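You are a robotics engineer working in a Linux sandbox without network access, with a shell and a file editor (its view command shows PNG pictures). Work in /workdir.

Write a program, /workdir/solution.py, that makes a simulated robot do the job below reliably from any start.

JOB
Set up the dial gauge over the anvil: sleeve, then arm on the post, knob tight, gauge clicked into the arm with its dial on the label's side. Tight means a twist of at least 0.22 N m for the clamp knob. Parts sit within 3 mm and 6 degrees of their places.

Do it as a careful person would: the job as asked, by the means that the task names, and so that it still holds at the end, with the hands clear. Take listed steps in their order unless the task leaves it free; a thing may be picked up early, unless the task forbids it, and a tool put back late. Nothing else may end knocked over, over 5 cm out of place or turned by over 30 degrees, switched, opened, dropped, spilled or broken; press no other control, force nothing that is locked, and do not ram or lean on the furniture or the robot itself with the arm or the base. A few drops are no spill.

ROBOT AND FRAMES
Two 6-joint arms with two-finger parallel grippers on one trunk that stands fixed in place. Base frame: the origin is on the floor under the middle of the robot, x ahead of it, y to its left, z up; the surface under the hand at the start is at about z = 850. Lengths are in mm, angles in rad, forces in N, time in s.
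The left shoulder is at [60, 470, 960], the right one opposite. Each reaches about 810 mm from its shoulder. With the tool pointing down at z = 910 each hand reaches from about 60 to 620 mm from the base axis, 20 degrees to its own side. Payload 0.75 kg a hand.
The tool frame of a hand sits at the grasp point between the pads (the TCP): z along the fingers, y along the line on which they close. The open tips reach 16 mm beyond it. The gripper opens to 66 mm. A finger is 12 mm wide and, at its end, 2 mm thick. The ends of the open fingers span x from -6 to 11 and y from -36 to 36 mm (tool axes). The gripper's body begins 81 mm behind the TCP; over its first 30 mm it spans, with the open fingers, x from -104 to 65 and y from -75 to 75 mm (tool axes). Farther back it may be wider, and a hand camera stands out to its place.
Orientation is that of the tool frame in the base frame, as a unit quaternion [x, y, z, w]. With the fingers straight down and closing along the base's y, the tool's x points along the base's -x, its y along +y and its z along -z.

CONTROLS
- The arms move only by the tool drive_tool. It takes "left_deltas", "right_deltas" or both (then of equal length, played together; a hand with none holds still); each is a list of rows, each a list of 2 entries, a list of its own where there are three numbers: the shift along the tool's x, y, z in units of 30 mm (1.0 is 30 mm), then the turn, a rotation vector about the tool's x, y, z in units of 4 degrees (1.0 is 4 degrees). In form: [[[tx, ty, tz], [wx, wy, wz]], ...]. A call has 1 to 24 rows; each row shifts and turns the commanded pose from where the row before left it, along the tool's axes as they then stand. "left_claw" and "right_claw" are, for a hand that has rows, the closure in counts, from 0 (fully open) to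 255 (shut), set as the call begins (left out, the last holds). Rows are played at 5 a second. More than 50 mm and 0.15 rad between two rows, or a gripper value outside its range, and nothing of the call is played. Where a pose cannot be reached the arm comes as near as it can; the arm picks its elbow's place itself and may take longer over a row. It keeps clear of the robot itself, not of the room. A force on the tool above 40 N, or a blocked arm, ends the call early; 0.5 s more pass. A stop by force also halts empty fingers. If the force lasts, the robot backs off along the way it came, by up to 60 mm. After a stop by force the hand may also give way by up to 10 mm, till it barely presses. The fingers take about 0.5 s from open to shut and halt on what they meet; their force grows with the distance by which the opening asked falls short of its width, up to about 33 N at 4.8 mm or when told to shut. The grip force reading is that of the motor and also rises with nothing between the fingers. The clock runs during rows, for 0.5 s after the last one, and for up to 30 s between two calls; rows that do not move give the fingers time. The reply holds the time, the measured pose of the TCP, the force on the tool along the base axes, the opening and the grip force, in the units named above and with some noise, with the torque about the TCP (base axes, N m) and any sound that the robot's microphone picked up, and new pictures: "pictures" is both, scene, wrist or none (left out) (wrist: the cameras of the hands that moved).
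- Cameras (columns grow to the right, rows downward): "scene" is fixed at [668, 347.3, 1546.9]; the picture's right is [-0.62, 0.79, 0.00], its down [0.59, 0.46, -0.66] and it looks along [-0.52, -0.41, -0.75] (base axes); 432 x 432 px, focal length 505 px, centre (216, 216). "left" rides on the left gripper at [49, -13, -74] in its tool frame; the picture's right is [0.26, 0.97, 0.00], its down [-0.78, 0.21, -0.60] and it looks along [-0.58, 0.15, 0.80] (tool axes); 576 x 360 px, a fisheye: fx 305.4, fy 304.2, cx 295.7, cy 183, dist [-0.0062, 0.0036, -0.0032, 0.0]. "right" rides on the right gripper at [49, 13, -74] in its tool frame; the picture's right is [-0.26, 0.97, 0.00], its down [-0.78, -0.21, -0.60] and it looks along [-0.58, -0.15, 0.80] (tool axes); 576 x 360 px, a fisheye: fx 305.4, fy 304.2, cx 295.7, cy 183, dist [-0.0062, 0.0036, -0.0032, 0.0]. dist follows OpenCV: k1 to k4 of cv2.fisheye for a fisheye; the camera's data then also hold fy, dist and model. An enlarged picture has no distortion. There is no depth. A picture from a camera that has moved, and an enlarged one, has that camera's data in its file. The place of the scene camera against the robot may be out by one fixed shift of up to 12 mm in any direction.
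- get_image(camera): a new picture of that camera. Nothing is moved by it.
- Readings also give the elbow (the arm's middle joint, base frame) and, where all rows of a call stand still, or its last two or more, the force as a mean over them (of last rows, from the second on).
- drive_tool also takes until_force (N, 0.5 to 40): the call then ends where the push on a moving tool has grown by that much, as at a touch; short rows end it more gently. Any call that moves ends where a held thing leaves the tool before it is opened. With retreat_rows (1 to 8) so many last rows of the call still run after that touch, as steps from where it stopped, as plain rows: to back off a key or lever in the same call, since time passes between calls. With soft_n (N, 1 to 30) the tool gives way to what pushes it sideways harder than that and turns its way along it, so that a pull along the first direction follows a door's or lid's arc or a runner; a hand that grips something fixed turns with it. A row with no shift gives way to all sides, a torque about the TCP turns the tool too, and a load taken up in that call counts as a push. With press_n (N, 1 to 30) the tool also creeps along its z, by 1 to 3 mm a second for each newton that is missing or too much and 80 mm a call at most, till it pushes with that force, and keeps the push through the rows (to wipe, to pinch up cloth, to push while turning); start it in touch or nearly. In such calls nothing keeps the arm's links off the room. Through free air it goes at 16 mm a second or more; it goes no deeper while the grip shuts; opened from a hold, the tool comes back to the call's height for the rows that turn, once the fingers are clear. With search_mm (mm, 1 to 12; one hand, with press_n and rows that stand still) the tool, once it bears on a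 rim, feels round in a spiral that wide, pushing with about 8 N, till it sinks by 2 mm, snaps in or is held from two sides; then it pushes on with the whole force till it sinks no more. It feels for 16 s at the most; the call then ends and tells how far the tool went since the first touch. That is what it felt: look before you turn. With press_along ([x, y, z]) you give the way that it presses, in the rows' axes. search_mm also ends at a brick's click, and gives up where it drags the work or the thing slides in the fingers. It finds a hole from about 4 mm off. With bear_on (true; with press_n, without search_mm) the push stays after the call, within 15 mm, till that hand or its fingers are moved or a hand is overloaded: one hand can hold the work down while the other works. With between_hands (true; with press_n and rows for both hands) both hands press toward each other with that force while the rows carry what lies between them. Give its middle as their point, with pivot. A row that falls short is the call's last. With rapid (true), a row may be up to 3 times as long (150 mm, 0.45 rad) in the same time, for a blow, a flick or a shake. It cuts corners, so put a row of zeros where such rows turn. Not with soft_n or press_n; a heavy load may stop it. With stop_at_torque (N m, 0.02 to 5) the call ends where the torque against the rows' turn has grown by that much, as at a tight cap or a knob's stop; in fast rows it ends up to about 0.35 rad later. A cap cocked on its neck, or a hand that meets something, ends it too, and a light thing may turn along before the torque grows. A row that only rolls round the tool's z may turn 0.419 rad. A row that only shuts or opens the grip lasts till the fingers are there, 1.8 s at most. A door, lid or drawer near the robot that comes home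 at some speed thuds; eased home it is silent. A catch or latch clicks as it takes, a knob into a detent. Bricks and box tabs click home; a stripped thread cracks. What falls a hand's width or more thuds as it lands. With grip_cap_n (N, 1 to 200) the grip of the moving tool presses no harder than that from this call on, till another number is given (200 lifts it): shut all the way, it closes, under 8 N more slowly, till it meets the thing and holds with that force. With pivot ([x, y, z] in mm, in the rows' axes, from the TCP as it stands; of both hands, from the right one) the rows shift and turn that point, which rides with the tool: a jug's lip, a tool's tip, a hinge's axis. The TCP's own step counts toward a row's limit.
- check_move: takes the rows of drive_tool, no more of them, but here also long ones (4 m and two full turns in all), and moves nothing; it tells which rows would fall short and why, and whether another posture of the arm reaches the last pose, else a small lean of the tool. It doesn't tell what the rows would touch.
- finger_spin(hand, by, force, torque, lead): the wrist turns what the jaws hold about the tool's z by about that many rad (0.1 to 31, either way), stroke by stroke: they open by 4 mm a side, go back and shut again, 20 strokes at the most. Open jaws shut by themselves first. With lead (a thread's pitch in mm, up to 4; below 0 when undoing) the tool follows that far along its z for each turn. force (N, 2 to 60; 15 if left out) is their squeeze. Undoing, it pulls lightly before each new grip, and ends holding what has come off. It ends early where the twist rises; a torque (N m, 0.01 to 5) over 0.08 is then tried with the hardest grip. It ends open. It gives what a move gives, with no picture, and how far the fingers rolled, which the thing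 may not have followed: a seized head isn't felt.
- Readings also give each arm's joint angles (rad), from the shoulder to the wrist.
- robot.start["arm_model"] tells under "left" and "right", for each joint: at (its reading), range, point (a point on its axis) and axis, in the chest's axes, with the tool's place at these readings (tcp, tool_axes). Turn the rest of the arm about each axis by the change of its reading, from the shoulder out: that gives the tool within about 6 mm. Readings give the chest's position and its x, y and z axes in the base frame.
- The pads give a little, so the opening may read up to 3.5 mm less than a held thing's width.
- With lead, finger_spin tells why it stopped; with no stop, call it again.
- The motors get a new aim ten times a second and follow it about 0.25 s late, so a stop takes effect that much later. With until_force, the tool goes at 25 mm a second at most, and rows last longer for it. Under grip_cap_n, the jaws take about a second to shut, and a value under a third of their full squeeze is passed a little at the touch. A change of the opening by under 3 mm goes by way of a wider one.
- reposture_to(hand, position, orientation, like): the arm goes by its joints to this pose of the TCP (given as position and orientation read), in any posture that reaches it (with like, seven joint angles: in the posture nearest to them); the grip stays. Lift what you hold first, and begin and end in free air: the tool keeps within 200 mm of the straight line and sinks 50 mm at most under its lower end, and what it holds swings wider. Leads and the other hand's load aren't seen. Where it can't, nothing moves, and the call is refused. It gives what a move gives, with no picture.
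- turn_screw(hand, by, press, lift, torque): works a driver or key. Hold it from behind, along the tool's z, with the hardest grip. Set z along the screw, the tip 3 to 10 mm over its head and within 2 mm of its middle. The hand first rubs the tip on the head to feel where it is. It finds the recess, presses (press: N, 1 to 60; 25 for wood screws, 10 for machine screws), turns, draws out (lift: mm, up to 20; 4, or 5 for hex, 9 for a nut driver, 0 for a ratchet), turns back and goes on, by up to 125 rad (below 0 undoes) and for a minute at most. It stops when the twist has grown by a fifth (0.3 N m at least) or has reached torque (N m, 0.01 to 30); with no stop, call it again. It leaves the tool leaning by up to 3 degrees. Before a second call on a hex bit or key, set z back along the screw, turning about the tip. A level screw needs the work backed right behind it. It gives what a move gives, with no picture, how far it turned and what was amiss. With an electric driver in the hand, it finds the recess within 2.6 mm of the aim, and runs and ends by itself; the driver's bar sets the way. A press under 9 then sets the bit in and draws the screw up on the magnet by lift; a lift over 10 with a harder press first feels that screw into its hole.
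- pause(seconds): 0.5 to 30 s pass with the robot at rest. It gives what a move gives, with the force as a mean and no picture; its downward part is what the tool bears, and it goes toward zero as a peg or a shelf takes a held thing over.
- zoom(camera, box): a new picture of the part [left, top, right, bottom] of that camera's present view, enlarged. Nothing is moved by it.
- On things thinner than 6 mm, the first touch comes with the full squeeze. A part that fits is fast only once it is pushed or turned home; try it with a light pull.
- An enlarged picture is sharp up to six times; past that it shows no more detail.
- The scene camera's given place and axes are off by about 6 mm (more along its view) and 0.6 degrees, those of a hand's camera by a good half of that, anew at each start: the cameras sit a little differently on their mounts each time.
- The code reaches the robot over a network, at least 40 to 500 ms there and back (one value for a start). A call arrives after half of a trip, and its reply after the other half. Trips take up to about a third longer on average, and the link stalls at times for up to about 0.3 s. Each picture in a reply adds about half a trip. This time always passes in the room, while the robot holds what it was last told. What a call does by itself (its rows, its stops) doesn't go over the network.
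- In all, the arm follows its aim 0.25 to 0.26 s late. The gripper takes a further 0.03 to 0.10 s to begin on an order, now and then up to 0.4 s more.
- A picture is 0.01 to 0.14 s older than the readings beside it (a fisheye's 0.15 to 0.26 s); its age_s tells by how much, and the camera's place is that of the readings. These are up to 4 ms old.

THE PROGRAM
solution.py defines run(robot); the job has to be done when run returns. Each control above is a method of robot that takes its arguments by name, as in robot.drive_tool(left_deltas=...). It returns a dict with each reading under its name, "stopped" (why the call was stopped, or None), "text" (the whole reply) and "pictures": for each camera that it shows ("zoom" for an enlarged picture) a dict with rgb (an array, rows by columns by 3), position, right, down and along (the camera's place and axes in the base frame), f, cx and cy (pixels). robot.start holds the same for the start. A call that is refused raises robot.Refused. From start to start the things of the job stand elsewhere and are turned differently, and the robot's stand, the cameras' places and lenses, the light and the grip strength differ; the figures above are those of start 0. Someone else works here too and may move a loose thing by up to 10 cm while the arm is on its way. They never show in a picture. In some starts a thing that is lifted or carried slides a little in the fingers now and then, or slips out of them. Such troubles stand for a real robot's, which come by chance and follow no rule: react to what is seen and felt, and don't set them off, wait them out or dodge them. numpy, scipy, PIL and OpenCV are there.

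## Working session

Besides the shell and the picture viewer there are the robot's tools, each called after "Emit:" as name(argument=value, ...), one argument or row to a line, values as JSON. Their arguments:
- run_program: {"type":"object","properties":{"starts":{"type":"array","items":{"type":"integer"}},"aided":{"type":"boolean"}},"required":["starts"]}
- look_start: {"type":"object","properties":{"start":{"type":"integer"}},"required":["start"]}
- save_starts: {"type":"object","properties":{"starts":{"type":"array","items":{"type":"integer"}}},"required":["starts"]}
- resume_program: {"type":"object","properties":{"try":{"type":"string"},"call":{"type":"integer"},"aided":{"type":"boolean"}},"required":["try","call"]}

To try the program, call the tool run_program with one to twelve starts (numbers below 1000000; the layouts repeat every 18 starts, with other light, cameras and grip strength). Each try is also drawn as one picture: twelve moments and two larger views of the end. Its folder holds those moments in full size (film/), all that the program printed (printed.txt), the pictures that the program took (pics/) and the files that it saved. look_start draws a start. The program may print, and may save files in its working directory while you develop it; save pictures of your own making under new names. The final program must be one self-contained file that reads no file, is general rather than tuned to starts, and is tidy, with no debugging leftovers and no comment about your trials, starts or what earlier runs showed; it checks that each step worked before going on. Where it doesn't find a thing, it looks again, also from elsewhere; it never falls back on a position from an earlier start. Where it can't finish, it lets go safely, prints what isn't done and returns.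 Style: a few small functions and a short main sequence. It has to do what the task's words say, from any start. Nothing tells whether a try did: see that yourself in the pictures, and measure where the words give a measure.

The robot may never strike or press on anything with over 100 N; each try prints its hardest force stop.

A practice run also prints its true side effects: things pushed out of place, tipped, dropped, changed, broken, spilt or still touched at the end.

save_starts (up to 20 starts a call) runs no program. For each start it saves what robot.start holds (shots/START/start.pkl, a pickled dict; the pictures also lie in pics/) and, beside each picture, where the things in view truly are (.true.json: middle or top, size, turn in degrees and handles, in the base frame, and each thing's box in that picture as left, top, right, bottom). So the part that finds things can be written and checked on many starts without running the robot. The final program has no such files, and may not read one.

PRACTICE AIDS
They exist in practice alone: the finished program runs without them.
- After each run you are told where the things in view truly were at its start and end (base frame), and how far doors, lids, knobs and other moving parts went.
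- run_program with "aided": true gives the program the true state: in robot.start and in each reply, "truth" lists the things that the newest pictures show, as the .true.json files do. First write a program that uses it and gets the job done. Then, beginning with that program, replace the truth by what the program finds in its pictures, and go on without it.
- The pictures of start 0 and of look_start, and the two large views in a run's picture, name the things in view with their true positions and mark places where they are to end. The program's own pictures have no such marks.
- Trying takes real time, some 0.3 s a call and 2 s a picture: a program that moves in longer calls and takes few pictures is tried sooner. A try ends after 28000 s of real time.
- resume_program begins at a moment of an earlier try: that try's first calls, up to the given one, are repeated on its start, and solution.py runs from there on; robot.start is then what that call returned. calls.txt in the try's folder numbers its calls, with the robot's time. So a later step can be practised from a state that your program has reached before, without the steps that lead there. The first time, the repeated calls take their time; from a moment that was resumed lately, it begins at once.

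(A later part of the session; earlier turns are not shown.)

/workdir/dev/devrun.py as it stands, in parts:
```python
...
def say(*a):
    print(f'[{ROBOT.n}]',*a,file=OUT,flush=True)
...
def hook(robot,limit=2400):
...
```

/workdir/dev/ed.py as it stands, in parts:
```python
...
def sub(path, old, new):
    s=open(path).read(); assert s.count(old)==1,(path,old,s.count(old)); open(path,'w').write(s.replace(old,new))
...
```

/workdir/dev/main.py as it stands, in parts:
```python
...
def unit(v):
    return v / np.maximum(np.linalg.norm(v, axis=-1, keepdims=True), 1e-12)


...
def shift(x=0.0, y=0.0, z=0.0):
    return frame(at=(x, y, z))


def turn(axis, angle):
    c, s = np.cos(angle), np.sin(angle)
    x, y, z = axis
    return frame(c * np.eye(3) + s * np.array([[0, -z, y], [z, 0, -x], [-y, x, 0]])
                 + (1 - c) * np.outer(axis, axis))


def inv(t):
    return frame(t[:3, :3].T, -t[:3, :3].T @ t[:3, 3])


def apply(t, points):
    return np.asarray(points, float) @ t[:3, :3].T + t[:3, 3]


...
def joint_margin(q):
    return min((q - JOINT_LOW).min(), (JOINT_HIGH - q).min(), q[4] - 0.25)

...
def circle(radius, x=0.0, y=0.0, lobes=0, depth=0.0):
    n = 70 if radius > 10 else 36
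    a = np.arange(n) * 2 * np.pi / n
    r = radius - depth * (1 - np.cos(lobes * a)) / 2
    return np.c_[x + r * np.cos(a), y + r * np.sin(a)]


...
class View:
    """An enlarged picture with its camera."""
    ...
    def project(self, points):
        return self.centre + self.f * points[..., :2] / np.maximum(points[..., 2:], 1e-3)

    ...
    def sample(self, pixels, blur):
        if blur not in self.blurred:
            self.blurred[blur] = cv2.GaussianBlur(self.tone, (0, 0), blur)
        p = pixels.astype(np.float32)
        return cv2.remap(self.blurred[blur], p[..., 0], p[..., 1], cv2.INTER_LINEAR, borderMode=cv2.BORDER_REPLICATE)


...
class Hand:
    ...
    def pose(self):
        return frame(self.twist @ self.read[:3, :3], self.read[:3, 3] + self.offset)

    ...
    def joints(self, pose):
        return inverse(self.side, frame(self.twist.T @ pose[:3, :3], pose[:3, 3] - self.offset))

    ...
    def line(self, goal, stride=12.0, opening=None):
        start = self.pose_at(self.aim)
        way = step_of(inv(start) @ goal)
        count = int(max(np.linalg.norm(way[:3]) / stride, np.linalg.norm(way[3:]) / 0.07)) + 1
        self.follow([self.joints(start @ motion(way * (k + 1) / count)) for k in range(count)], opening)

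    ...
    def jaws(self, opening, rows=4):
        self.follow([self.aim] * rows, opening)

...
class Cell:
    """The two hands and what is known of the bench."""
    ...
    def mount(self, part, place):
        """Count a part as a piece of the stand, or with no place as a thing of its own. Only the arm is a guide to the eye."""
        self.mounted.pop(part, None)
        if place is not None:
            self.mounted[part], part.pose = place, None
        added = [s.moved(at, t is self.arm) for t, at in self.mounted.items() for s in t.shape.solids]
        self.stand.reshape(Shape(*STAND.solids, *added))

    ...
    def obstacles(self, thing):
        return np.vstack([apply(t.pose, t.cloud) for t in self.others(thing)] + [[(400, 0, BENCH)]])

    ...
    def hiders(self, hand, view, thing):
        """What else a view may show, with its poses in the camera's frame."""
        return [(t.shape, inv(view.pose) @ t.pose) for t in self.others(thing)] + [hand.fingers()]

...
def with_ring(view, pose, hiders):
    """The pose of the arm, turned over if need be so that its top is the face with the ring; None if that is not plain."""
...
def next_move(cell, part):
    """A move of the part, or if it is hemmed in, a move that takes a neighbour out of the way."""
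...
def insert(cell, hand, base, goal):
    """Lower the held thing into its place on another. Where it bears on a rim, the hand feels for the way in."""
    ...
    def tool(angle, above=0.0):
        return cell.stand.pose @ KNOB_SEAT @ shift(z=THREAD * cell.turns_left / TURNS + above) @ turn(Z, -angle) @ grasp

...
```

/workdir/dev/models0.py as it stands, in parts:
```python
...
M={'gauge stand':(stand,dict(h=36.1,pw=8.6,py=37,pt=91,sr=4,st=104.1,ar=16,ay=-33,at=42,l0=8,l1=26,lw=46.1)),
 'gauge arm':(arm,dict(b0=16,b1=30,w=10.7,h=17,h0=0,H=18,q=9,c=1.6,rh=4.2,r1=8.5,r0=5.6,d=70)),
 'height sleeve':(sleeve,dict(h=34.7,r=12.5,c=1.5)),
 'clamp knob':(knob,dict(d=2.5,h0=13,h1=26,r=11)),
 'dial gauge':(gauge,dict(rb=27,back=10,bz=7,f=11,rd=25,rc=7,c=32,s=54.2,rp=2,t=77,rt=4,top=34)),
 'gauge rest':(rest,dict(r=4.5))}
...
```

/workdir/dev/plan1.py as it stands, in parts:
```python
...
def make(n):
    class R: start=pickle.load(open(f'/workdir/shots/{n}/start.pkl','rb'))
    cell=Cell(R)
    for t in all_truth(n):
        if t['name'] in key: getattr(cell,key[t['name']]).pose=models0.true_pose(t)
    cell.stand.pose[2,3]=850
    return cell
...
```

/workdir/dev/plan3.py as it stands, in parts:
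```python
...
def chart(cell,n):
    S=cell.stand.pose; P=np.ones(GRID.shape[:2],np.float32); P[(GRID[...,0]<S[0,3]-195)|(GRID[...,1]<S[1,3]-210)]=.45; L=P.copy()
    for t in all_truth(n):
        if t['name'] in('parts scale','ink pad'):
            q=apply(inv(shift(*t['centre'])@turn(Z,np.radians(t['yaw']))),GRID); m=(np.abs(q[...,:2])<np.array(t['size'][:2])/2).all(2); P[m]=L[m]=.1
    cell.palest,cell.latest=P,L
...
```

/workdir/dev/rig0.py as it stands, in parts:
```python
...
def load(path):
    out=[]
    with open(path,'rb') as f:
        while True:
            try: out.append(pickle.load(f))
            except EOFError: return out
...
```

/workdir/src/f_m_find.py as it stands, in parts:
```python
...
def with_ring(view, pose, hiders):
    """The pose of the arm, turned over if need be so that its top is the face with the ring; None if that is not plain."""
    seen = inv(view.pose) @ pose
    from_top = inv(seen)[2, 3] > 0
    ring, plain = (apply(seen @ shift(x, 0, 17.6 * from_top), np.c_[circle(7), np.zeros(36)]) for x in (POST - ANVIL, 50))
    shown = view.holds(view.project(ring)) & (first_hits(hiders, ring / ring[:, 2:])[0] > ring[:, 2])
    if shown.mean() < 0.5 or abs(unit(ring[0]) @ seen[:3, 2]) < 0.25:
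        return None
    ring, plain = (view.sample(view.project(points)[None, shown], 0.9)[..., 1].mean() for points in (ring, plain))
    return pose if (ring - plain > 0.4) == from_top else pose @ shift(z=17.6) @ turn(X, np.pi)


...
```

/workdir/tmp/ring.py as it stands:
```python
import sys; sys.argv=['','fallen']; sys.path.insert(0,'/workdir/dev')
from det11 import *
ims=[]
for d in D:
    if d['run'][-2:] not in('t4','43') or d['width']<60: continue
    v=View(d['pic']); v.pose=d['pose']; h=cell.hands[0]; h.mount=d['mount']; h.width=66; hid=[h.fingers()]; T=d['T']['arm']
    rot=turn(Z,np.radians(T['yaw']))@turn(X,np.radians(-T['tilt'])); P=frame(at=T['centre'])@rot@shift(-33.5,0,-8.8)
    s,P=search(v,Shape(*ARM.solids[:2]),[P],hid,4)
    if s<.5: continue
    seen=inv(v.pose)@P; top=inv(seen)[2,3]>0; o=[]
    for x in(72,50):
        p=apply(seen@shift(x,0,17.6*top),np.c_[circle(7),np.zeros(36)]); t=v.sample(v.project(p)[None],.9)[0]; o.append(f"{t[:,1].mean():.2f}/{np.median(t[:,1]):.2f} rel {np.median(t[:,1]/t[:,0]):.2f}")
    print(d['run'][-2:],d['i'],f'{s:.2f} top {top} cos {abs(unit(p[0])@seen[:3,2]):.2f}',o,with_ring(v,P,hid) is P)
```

```bash
cd /workdir && cat dev/ed.py && cat dev/det11.py && cat dev/views.py && ls tmp/*.pkl && cat dev/plan1.py dev/plan3.py dev/rig0.py | head -120
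```

```text
import os; os.chdir('/workdir')
def sub(path, old, new):
    s=open(path).read(); assert s.count(old)==1,(path,old,s.count(old)); open(path,'w').write(s.replace(old,new))
def between(path, a, b, new):
    s=open(path).read(); i=s.index(a); j=s.index(b,i) if b else len(s); open(path,'w').write(s[:i]+new+s[j:])
"""scan for fallen parts: python3 dev/det11.py CACHE step"""
import sys,time; sys.path.insert(0,'/workdir/dev')
from devrun import *
from sheet import sheet
from det8 import draw
D=pickle.load(open(f'/workdir/tmp/{sys.argv[1]}.pkl','rb'))
class R: start=pickle.load(open('/workdir/shots/0/start.pkl','rb'))
cell=Cell(R)
def test(k,n):
    d=D[k]; v=View(d['pic']); v.pose=d['pose']; h=cell.hands[0]; h.mount=d['mount']; h.width=d['width']; t=getattr(cell,n)
    for o in cell.things: o.pose=models0.true_pose(d['T'][o.name]) if o.name in d['T'] and (d['T'][o.name]['tilt']<5 or o.name=='gauge') else None
    cell.stand.pose=d['stand']; T=d['T'][n]; hid=cell.hiders(h,v,t); t.upset=True; t0=time.time()
    p=apply(inv(v.pose),T['centre']); vis=v.holds(v.project(p),30) and first_hits(hid,(p/p[2])[None])[0][0]>p[2]
    s,P=scan_for_solid(cell,v,hid,t); mid=apply(P,(t.shape.points.min(0)+t.shape.points.max(0))/2); dist=np.linalg.norm(mid-T['centre'])
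    txt=f"{d['run'][-2:]}/{d['i']}{'v' if vis else ''} {s:.2f} d{dist:.0f} t{np.degrees(np.arccos(P[2,2])):.0f}/{T['tilt']}"+(f" y{np.degrees(np.arctan2(P[1,2],P[0,2])):.0f}" if dist<20 and 45<T['tilt']<135 else '')+(' FALSE' if s>FOUND and dist>12 else '')
    return txt,draw(v,t.shape,P,hid,110 if n=='arm' else 70),s,vis,time.time()-t0
if __name__=='__main__':
    import multiprocessing as mp
    jobs=[(k,n) for k,d in enumerate(D) for n in('sleeve','arm','knob') if n in d['T'] and d['T'][n]['tilt']>20 and d['width']>60][::int(sys.argv[2])]
    with mp.Pool(2) as p: r=p.starmap(test,jobs)
    print('; '.join(x[0] for x in r if x[2]>.45 or x[3]),'time',np.mean([x[4] for x in r]).round(1),len(r))
    r=[x for x in r if x[2]>.5][:32]; sheet([x[1] for x in r],out='/workdir/tmp/a.png',cols=8,size=190,labels=[x[0] for x in r])
"""cache the zoom views of runs with poses from the true stand: python3 dev/views.py NAME RUN:from:to ..."""
import sys,glob,pickle; sys.path.insert(0,'/workdir/dev')
from devrun import *
from rig0 import load
def prep(spec):
    run,a,b=spec.split(':'); L=load(glob.glob(f'/workdir/runs/{run}/log.pkl')[0])
    class R: start=L[0][2]
    cell=Cell(R); T={}; out=[]; W={'left':66,'right':66}
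    for i,(n,k,r) in enumerate(L):
        if r is None: continue
        for t in r.get('truth') or []:
            if t['name'] in key: T[key[t['name']]]=t
        for s in W: W[s]=r.get(s+'_width',W[s])
        if n!='zoom' or i>int(b) or 'stand' not in T: continue
        h=cell.hands[k['camera']=='right']; pic=r['pictures']['zoom']; v=View(pic); h.read=v.pose@inv(h.given_mount); h.width=W[h.side]
        if h.calibrated<.6 and h.width>64: h.calibrate(v)
        if i<int(a): continue
        S=cell.stand; S.pose=models0.true_pose(T['stand']); S.pose[2,3]=850; v.pose=h.pose@h.mount
        p,s=locate(v,S.shape,inv(v.pose)@S.pose,doubt(S.pose,10,10,5,5,h.pose[:3,3]),cell.hiders(h,v,S),.15)
        if s<.5: continue
        h.learn(S.pose@inv(v.pose@p)@h.pose,h.read); v.pose=h.pose@h.mount
        out.append(dict(run=run,i=i,pic=pic,pose=v.pose,mount=h.mount,width=h.width,T=dict(T),stand=S.pose))
    return out
if __name__=='__main__':
    import multiprocessing as mp
    with mp.Pool(2) as p: D=sum(p.map(prep,sys.argv[2:]),[])
    pickle.dump(D,open(f'/workdir/tmp/{sys.argv[1]}.pkl','wb')); print([(d['run'][2:],d['i']) for d in D])
tmp/ba.pkl
tmp/down.pkl
tmp/fallen.pkl
tmp/fits0.pkl
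tmp/views.pkl
import sys,pickle,time; sys.path.insert(0,'/workdir/dev')
from devrun import *
key={'gauge stand':'stand','gauge rest':'rest','height sleeve':'sleeve','gauge arm':'arm','clamp knob':'knob','dial gauge':'gauge'}
def make(n):
    class R: start=pickle.load(open(f'/workdir/shots/{n}/start.pkl','rb'))
    cell=Cell(R)
    for t in all_truth(n):
        if t['name'] in key: getattr(cell,key[t['name']]).pose=models0.true_pose(t)
    cell.stand.pose[2,3]=850
    return cell
if __name__=='__main__':
  for n in range(18):
    cell=make(n); S=cell.stand.pose; G=cell.gauge
    for t,g in [(cell.sleeve,S@shift(0,POST,39)),(cell.arm,S@shift(0,POST,74)@turn(Z,-np.pi/2)),(cell.knob,S@shift(0,POST,92))]:
        t.pose=g; cell.stand.join(t)
    goal=S@shift(0,ANVIL,124); obs=cell.obstacles(G)
    s=f'{n:2d} stand {S[:2,3]} gauge {G.pose[:3,3]} stem {-G.pose[:3,2]} face {-G.pose[2,0]:.1f}'
    for h in cell.hands:
        a=np.array([merit(h,G.pose@g.tool,66,obs,45) for g in G.grasps])>-np.inf; b=np.array([merit(h,goal@g.tool,66,obs,60) for g in G.grasps])>-np.inf
        a0=np.array([merit(h,G.pose@g.tool,66,obs[:0],45) for g in G.grasps])>-np.inf
        s+=f' | {h.side[0]} pick {a.sum()}({a0.sum()}) place {b.sum()} both {(a&b).sum()}'
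    print(s)
from plan1 import *
def chart(cell,n):
    S=cell.stand.pose; P=np.ones(GRID.shape[:2],np.float32); P[(GRID[...,0]<S[0,3]-195)|(GRID[...,1]<S[1,3]-210)]=.45; L=P.copy()
    for t in all_truth(n):
        if t['name'] in('parts scale','ink pad'):
            q=apply(inv(shift(*t['centre'])@turn(Z,np.radians(t['yaw']))),GRID); m=(np.abs(q[...,:2])<np.array(t['size'][:2])/2).all(2); P[m]=L[m]=.1
    cell.palest,cell.latest=P,L
def one(n):
    cell=make(n); S=cell.stand.pose; chart(cell,n); out=[]
    if n==14: cell.gauge.pose=cell.gauge.pose@shift(z=-43)@turn(Y,np.pi)
    for t in cell.things[2:]:
        s=t.name+':'; t0=time.time()
        for leg in range(5):
            try: m=next_move(cell,t)
            except Trouble: s+=' NONE'; break
            tool=m.thing.pose@inv(m.grip); room=clearance(tool,m.grasp.opening,np.vstack([cell.obstacles(m.thing),cell.clutter()]))
            s+=f" {m.thing.name if m.thing is not t else ''}{m.hand.side[0]}{m.merit:.0f}(o{m.grasp.opening:.0f} room {min(room,99):.0f} lean {np.degrees(np.arccos(-tool[2,2])):.0f}/{np.degrees(np.arccos(-(m.goal@inv(m.grip))[2,2])):.0f})>"+(m.base.name if m.base else f'{m.goal[0,3]:.0f},{m.goal[1,3]:.0f}')
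            if m.base is cell.stand: break
            m.thing.pose=m.goal
        cell.mount(t,t.seat); out.append(s.replace('>stand','')+f' {time.time()-t0:.0f}s')
    return f'{n} '+' | '.join(out)
if __name__=='__main__':
    import multiprocessing as mp
    with mp.Pool(2) as p:
        for r in p.imap(one,eval(sys.argv[1])): print(r,flush=True)
import pickle, numpy as np
from kin import *
class Log:
    """dev wrapper: records all calls"""
    def __init__(s,robot):
        s.robot=robot; s.start=robot.start; s.Refused=robot.Refused; s.f=open('log.pkl','wb'); pickle.dump(('start',{},robot.start),s.f); s.n=0
    def note(s,k,v): pickle.dump((k,v,None),s.f); s.f.flush()
    def __getattr__(s,n):
        def call(**k):
            r=getattr(s.robot,n)(**k); s.n+=1
            pickle.dump((n,k,r),s.f); s.f.flush(); return r
        return call
def load(path):
    out=[]
    with open(path,'rb') as f:
        while True:
            try: out.append(pickle.load(f))
            except EOFError: return out
def read_pose(r,side):
    return frame(Rotation.from_quat(r[side+'_orientation']).as_matrix(),r[side+'_position'])
class Hand:
    def __init__(s,robot,side):
        s.robot,s.side=robot,side; s.r=robot.start; s.cmd=read_pose(s.r,side)
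    @property
    def pose(s): return read_pose(s.r,s.side)
    def play(s,poses,claw=None,**k):
        for i in range(0,len(poses),24):
            rows=[]
            for p in poses[i:i+24]:
                d=step_of(inv(s.cmd)@p); rows.append([(d[:3]/30).tolist(),(d[3:]/np.radians(4)).tolist()]); s.cmd=p
            a={s.side+'_deltas':rows}
            if claw is not None: a[s.side+'_claw']=claw
            s.r=s.robot.drive_tool(**a,**k)
            if s.r['stopped']:
                s.cmd=s.pose; return s.r['stopped']
    def swing(s,goal,claw=None,hold=2):
        a,b=inverse(s.side,s.cmd),inverse(s.side,goal)
        assert joint_margin(s.side,goal)>0,(s.side,b)
        n=1
        while True:
            ps=[forward(s.side,a+(b-a)*t) for t in np.linspace(0,1,n+1)]
            d=np.array([step_of(inv(p)@q) for p,q in zip(ps,ps[1:])])
            if np.linalg.norm(d[:,:3],axis=1).max()<30 and np.linalg.norm(d[:,3:],axis=1).max()<0.13: break
            n+=1
        return s.play(ps[1:]+[goal]*hold,claw)
    def line(s,goal,step=15,claw=None,hold=1,**k):
        d=step_of(inv(s.cmd)@goal); n=int(max(np.linalg.norm(d[:3])/step,np.linalg.norm(d[3:])/0.1))+1
        return s.play([s.cmd@motion(d*t) for t in np.linspace(0,1,n+1)[1:]]+[goal]*hold,claw,**k)
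def down(p,yaw=0,tilt=0):
    """tool down at p; tool -x along yaw; tilt>0 leans the fingers toward yaw"""
    return frame(at=p)@turn(Z,yaw)@turn(Y,np.pi-tilt)
def fisheye_px(side,pose,pts):
    sg=1 if side=='left' else -1
    R=np.array([[0.26*sg,0.97,0],[-0.78,0.21*sg,-0.6],[-0.58,0.15*sg,0.8]])
    d=(apply(inv(pose),pts)-[49,-13*sg,-74])@R.T
    rr=np.hypot(d[:,0],d[:,1]); th=np.arctan2(rr,d[:,2])
    return d[:,:2]*(th/np.maximum(rr,1e-9))[:,None]*305+[295.7,183]
def zoom_at(h,c,rad):
    pts=np.array(c)+rad*np.r_[np.eye(3),-np.eye(3)]
    u=fisheye_px(h.side,h.pose,pts); lo=u.min(0)-15; hi=u.max(0)+15
    box=[int(np.clip(lo[0],0,570)),int(np.clip(lo[1],0,350)),int(np.clip(hi[0],6,576)),int(np.clip(hi[1],6,360))]
    h.r=h.robot.zoom(camera=h.side,box=box); return h.r['pictures']['zoom']
```

```bash
cd /workdir && export OMP_NUM_THREADS=1 OPENBLAS_NUM_THREADS=1 && python3 - <<'E'
import sys; sys.path.insert(0,'dev')
from ed import *
sub('src/f_m_find.py',"""    ring, plain = (view.sample(view.project(points)[None, shown], 0.9)[..., 1].mean() for points in (ring, plain))
    return pose if (ring - plain > 0.4) == from_top else pose @ shift(z=17.6) @ turn(X, np.pi)""",
"""    tones = (view.sample(view.project(points)[None, shown], 0.9)[0] for points in (ring, plain))
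    ring, plain = (np.median(tone[:, 1] / tone[:, 0]) for tone in tones)
    return pose if (ring - plain > 0.18) == from_top else pose @ shift(z=17.6) @ turn(X, np.pi)""")
E
sh build.sh
cat > tmp/ring2.py <<'E'
import sys; sys.argv=['','views']; sys.path.insert(0,'/workdir/dev')
from devrun import *
class R: start=pickle.load(open('/workdir/shots/0/start.pkl','rb'))
cell=Cell(R)
D=pickle.load(open('/workdir/tmp/views.pkl','rb')); print(len(D),type(D),(D[0].keys() if isinstance(D,list) and isinstance(D[0],dict) else [type(x) for x in (D[0] if isinstance(D,list) else list(D.items())[0])]))
E
python3 tmp/ring2.py; python3 tmp/ring.py; cat dev/det4.py | head -30; ls runs | tail -30; df -h /workdir | tail -1
```

```text
125 <class 'list'> dict_keys(['s', 'i', 'pic', 'pose', 'raw', 'mount', 'T', 'sc'])
t4 125 0.51 top False cos 0.48 ['0.20/0.22 rel 0.36', '-0.16/-0.16 rel -0.30'] False
t4 130 0.65 top True cos 0.37 ['-0.15/-0.16 rel -0.24', '-0.17/-0.17 rel -0.23'] False
t4 135 0.69 top False cos 0.13 ['-0.02/0.00 rel 0.01', '-0.09/-0.08 rel -0.12'] False
t4 145 0.66 top False cos 0.39 ['0.16/0.15 rel 0.26', '-0.14/-0.14 rel -0.26'] False
t4 153 0.90 top True cos 0.01 ['-0.12/-0.12 rel -0.16', '-0.14/-0.14 rel -0.17'] False
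t4 171 0.78 top True cos 0.35 ['-0.14/-0.14 rel -0.26', '-0.16/-0.16 rel -0.25'] False
t4 174 0.53 top True cos 0.01 ['0.05/0.04 rel 0.08', '0.05/0.04 rel 0.08'] False
t4 187 0.80 top True cos 0.50 ['-0.14/-0.15 rel -0.28', '-0.16/-0.16 rel -0.29'] False
t4 200 0.78 top True cos 0.57 ['-0.15/-0.16 rel -0.30', '-0.17/-0.18 rel -0.32'] False
t4 205 0.67 top False cos 0.30 ['0.12/0.12 rel 0.18', '-0.13/-0.13 rel -0.19'] False
43 132 0.66 top False cos 0.98 ['-0.40/-0.40 rel -0.49', '-0.43/-0.43 rel -0.47'] True
43 140 0.56 top False cos 0.76 ['-0.51/-0.59 rel -0.42', '-0.60/-0.60 rel -0.46'] True
43 145 0.71 top False cos 0.85 ['-0.39/-0.39 rel -0.56', '-0.44/-0.44 rel -0.56'] True
43 148 0.78 top False cos 0.83 ['-0.41/-0.42 rel -0.58', '-0.45/-0.45 rel -0.59'] True
43 158 0.63 top False cos 0.82 ['-0.37/-0.37 rel -0.55', '-0.43/-0.43 rel -0.57'] True
43 161 0.58 top False cos 0.89 ['-0.45/-0.45 rel -0.56', '-0.52/-0.52 rel -0.56'] True
43 164 0.73 top False cos 0.86 ['-0.41/-0.41 rel -0.55', '-0.47/-0.47 rel -0.55'] True
"""cache calibrated views with the from-truth scores"""
from det2 import *
def prep(s):
    L=load(glob.glob(f'runs/02[12]_start{s}/log.pkl')[0])
    class R: start=L[0][2]
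    cell=Cell(R); T=truth(s); out=[]
    if s%18==14: T['gauge']=T['gauge']@shift(z=-43)@turn(Y,np.pi)
    Z_=[(k['camera'],r) for n,k,r in L if n=='zoom']
    for t in cell.things: t.pose=T[t.name]
    for i in [0,1,3,5,6,10,11,13,15,16]:
        h=cell.hands[Z_[i][0]=='right']; pic=Z_[i][1]['pictures']['zoom']; v=View(pic); h.read=v.pose@inv(h.given_mount); h.width=66
        if h.mount is h.given_mount:
            g=inv(h.given_mount); p,sc=locate(v,Shape(*gripper(66)[:2]),g,doubt(h.pose,3,3,.3,.3),[(Shape(*gripper(66)[2:4]),g)],.1); h.mount=inv(p)
        raw=h.read@h.mount; v.pose=h.pose@h.mount; S=cell.stand
        p,a=locate(v,S.shape,inv(v.pose)@S.pose,doubt(S.pose,10,10,5,5,h.pose[:3,3]),cell.hiders(h,v,S),.15)
        if a<.55: continue
        h.learn(S.pose@inv(v.pose@p)@h.pose); v.pose=h.pose@h.mount
        sc={t.name:search(v,t.shape,[t.pose],cell.hiders(h,v,t),1.5 if s%18 or t.name!='gauge' else 5) for t in cell.things}
        out.append(dict(s=s,i=i,pic=pic,pose=v.pose,raw=raw,mount=h.mount,T=T,sc=sc))
    return out
if __name__=='__main__':
    import multiprocessing as mp
    cv2.setNumThreads(1)
    with mp.Pool(2) as p: D=sum(p.map(prep,[18,19,20,21,22,23,24,25,26,27,30,32,34,35]),[])
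    pickle.dump(D,open('tmp/views.pkl','wb'))
    for n in key.values(): print(n,np.histogram([d['sc'][n][0] for d in D],[0,.3,.45,.5,.55,.6,.7,1.1])[0])
021_start25
021_start26
022_start27
022_start30
022_start32
022_start34
022_start35
028_start7
030_start0
030_start1
030_start10
030_start12
030_start14
030_start16
030_start2
030_start4
030_start5
030_start6
031_start36
031_start38
031_start39
031_start43
031_start44
031_start45
031_start46
031_start47
031_start49
031_start50
031_start52
031_start53
/dev/vda        252G  4.9G   77G   6% /
```

```bash
cd /workdir && export OMP_NUM_THREADS=1 OPENBLAS_NUM_THREADS=1 && cat > tmp/ring2.py <<'E'
import sys; sys.argv=['','views']; sys.path.insert(0,'/workdir/dev')
from devrun import *
class R: start=pickle.load(open('/workdir/shots/0/start.pkl','rb'))
cell=Cell(R)
D=pickle.load(open('/workdir/tmp/views.pkl','rb'))
res=[]
for d in D:
    s,P=d['sc']['arm']
    if s<.52: continue
    v=View(d['pic']); v.pose=d['pose']; h=cell.hands[0]; h.mount=d['mount']; h.width=66
    for t in cell.things: t.pose=d['T'][t.name]
    hid=cell.hiders(h,v,cell.arm)
    r=with_ring(v,P,hid)
    seen=inv(v.pose)@P; o=[]
    for x in(72,50):
        p=apply(seen@shift(x,0,17.6),np.c_[circle(7),np.zeros(36)]); t=v.sample(v.project(p)[None],.9)[0]; o.append(np.median(t[:,1]/t[:,0]))
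    res.append((round(o[0]-o[1],2),d['s'],d['i'],round(s,2),'None' if r is None else r is P))
res.sort(); print(len(res)); print(res[:25]); print(res[-3:])
E
python3 tmp/ring2.py; timeout 500 python3 dev/dry.py '[0,14,10,16]' 0.02
```

```text
86
[(np.float32(-0.04), 27, 1, np.float64(0.56), 'None'), (np.float32(-0.03), 22, 1, np.float64(0.57), 'None'), (np.float32(0.01), 32, 0, np.float64(0.54), 'None'), (np.float32(0.45), 22, 6, np.float64(0.56), 'None'), (np.float32(0.45), 32, 10, np.float64(0.52), 'None'), (np.float32(0.46), 21, 15, np.float64(0.63), 'None'), (np.float32(0.5), 35, 0, np.float64(0.63), True), (np.float32(0.56), 19, 6, np.float64(0.71), True), (np.float32(0.57), 32, 6, np.float64(0.8), True), (np.float32(0.57), 35, 16, np.float64(0.66), True), (np.float32(0.58), 18, 6, np.float64(0.69), True), (np.float32(0.61), 21, 6, np.float64(0.78), True), (np.float32(0.61), 22, 5, np.float64(0.64), True), (np.float32(0.61), 34, 1, np.float64(0.6), 'None'), (np.float32(0.62), 25, 6, np.float64(0.73), True), (np.float32(0.63), 34, 15, np.float64(0.75), True), (np.float32(0.64), 20, 16, np.float64(0.68), True), (np.float32(0.64), 26, 16, np.float64(0.75), True), (np.float32(0.65), 19, 5, np.float64(0.71), True), (np.float32(0.65), 30, 6, np.float64(0.75), True), (np.float32(0.66), 20, 6, np.float64(0.77), True), (np.float32(0.66), 25, 16, np.float64(0.76), True), (np.float32(0.66), 32, 5, np.float64(0.6), 'None'), (np.float32(0.67), 18, 16, np.float64(0.61), True), (np.float32(0.67), 23, 6, np.float64(0.67), True)]
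[(np.float32(1.05), 27, 5, np.float64(0.62), True), (np.float32(1.06), 24, 5, np.float64(0.66), True), (np.float32(1.14), 34, 5, np.float64(0.58), True)]
0: 352 calls 708s cpu 21 turned 6.08 sleeve on the post. arm on the post. knob on its stud. knob tight. gauge clicked into the arm. 
14: 343 calls 676s cpu 13 turned 6.08 sleeve on the post. arm on the post. knob on its stud. knob tight. gauge clicked into the arm. 
10: 470 calls 902s cpu 30 turned 6.08 sleeve on the post. Trying again: the arm cannot be lined up. arm on the post. knob on its stud. Trying again: the stand is not seen under the knob. knob tight. gauge clicked into the arm. 
16: 301 calls 598s cpu 15 turned 6.08 sleeve on the post. arm on the post. knob on its stud. knob tight. gauge clicked into the arm. 
```

```bash
cd /workdir && export OMP_NUM_THREADS=1 OPENBLAS_NUM_THREADS=1 && cat > dev/plan4.py <<'E'
"""planner on fallen parts: python3 dev/plan4.py N"""
from plan3 import *
import random
def settle(t,pose):
    lie=t.lie(pose); up=pose[2,:3]; want=lie.pose[2,:3]; ax=np.cross(want,up); a=np.arctan2(np.linalg.norm(ax),want@up)
    p=pose@(turn(unit(ax),a) if a>1e-6 else np.eye(4)); p[2,3]-=apply(p,t.shape.points)[:,2].min()-850; t.put(p)
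def one(job):
    n,name,k,seed=job; random.seed(seed); cell=make(n); chart(cell,n); t=getattr(cell,name)
    for p in cell.things[2:]:
        if p is t: break
        cell.mount(p,p.seat)
    mid=apply(t.pose,t.cloud).mean(0); t.pose=None
    for _ in range(200):
        P=shift(mid[0]+random.gauss(0,20),mid[1]+random.gauss(0,20),850)@turn(Z,random.uniform(0,6.28))@shift(*-apply(t.lies[k].pose,t.cloud).mean(0)*(1,1,0))@t.lies[k].pose
        if cKDTree(cell.obstacles(t)).query(apply(P,t.cloud))[0].min()>3: break
    t.pose=P; s=f'{n} {name}{k}:'; t0=time.time()
    for leg in range(8):
        try: m=next_move(cell,t)
        except Trouble: s+=' NONE'; break
        goal=m.base.pose@m.place if m.base else m.place; tool=m.thing.pose@inv(m.grip)
        s+=f" {m.thing.name if m.thing is not t else ''}{m.hand.side[0]}{m.merit:.0f}({np.degrees(np.arccos(-tool[2,2])):.0f}/{np.degrees(np.arccos(-(goal@inv(m.grip))[2,2])):.0f})>"+(m.base.name if m.base else f'{goal[0,3]:.0f},{goal[1,3]:.0f}t{np.degrees(np.arccos(goal[2,2])):.0f}')
        if m.base is cell.stand: break
        if m.base: m.thing.pose=goal
        else: settle(m.thing,goal)
    return s+f' {time.time()-t0:.0f}s'
if __name__=='__main__':
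    import multiprocessing as mp
    random.seed(int(sys.argv[2]) if len(sys.argv)>2 else 0)
    kinds=[('sleeve',1),('sleeve',1),('arm',1),('arm',2),('arm',3),('knob',1),('knob',2),('knob',3)]
    jobs=[(random.randrange(18),*kinds[i%len(kinds)],i) for i in range(int(sys.argv[1]))]
    with mp.Pool(2) as p:
        for r in p.imap(one,jobs): print(r,flush=True)
E
cd dev && timeout 550 python3 plan4.py 24
```

```text
12 sleeve1: l-8(36/42)>260,-80t168 l-8(42/36)>260,-80t12 l-3(10/10)>stand 38s
13 sleeve1: l-34(36/42)>310,-120t12 l-6(26/26)>stand 9s
1 arm1: l-8(30/85)>310,-80t65 r-7(0/0)>stand 14s
8 arm2: l-10(10/49)>310,-80t42 r-13(26/26)>stand 8s
16 arm3: l-8(0/48)>260,40t42 r-7(0/0)>stand 15s
15 knob1: l-8(38/42)>310,40t100 r-11(40/42)>310,40t8 l0(0/0)>stand 13s
12 knob2: r-9(20/42)>260,-160t8 r-4(18/18)>stand 23s
9 knob3: r-28(20/20)>310,-80t90 l-8(46/36)>310,-80t8 l-4(10/10)>stand 23s
15 sleeve1: l-15(42/36)>310,40t12 l-1(0/0)>stand 8s
11 sleeve1: l-8(42/36)>260,80t12 r-2(10/10)>stand 12s
6 arm1: l-8(30/85)>310,160t65 l-7(0/0)>stand 6s
16 arm2: l-8(0/48)>260,0t42 r-7(0/0)>stand 14s
4 arm3: r-19(0/48)>260,-160t42 r-7(0/0)>stand 8s
9 knob1: l-8(38/42)>310,-80t100 r-8(46/36)>310,-80t8 l-4(10/10)>stand 16s
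4 knob2: r-26(20/20)>260,-160t70 r-6(44/18)>260,-160t8 r-2(10/10)>stand 38s
3 knob3: l-9(40/42)>260,-160t8 r-4(18/18)>stand 22s
8 sleeve1: l-8(36/42)>310,-80t168 l-8(42/36)>310,-80t12 l-6(26/26)>stand 18s
17 sleeve1: l-18(36/42)>310,-120t12 r-2(10/10)>stand 8s
4 arm1: r-21(30/85)>310,-160t65 r-7(0/0)>stand 12s
9 arm2: l-8(0/48)>310,160t42 l-7(0/0)>stand 2s
3 arm3: r-9(0/48)>285,-40t42 l-18(10/10)>stand 13s
2 knob1: l-8(38/42)>260,-80t100 l-8(38/42)>260,-80t100 r-28(0/0)>260,-160t90 r-8(46/36)>260,-160t8 r-2(10/10)>stand 73s
10 knob2: r-6(44/18)>310,-160t8 r-6(26/26)>stand 15s
15 knob3: NONE 12s
```

```bash
cd /workdir && cat >> dev/devrun.py <<'E'
def force_drop(table):
    """dev only: let go of a part in mid-air once, to practise the recovery. table: start -> (name, axis, degrees, rise)"""
    start=int(os.getcwd().split('start')[-1])
    if start not in table: return
    name,axis,deg,rise=table[start]; pick0=M.pick; done=[]
    def pick(cell,move):
        pick0(cell,move); h=move.hand
        if move.thing.name!=name or done: return
        done.append(1); say('FORCED DROP',name)
        opts=[shift(z=rise)@h.pose@turn(axis,np.radians(s*deg*k)) for k in(1,.7,.4,0) for s in(1,-1)]
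        goal=next(g for g in opts if joint_margin(h.joints(g))>.05)
        h.line(shift(z=rise)@h.pose); h.line(goal); held=h.held; h.held=None
        h.jaws(66); h.jaws(0); h.held=held; h.jaws(0,1)
    M.pick=pick
E
cat > solution.py <<'E'
import sys; sys.path.insert(0,'/workdir/dev')
import devrun, main
from main import X, Y
def run(robot):
    r=devrun.hook(robot,3600)
    devrun.force_drop({55:('knob',Y,45,50),59:('knob',Y,25,80),60:('gauge',Y,30,50),66:('gauge',X,30,70),54:('arm',X,45,60),69:('sleeve',Y,45,60)})
    main.run(r)
E
cp solution.py dev/sol_drop.py; cat dev/v.sh
```

```text
# compact log view: sh dev/v.sh RUN from to
grep -v "drive . [0-9]*  \[.*[0-9]  $" runs/$1/out.txt | awk -F'[][]' -v a=$2 -v b=$3 '$2>=a && $2<=b' | sed 's/  */ /g; s/stopped in row/ST/' | cut -c1-${4:-170}
```

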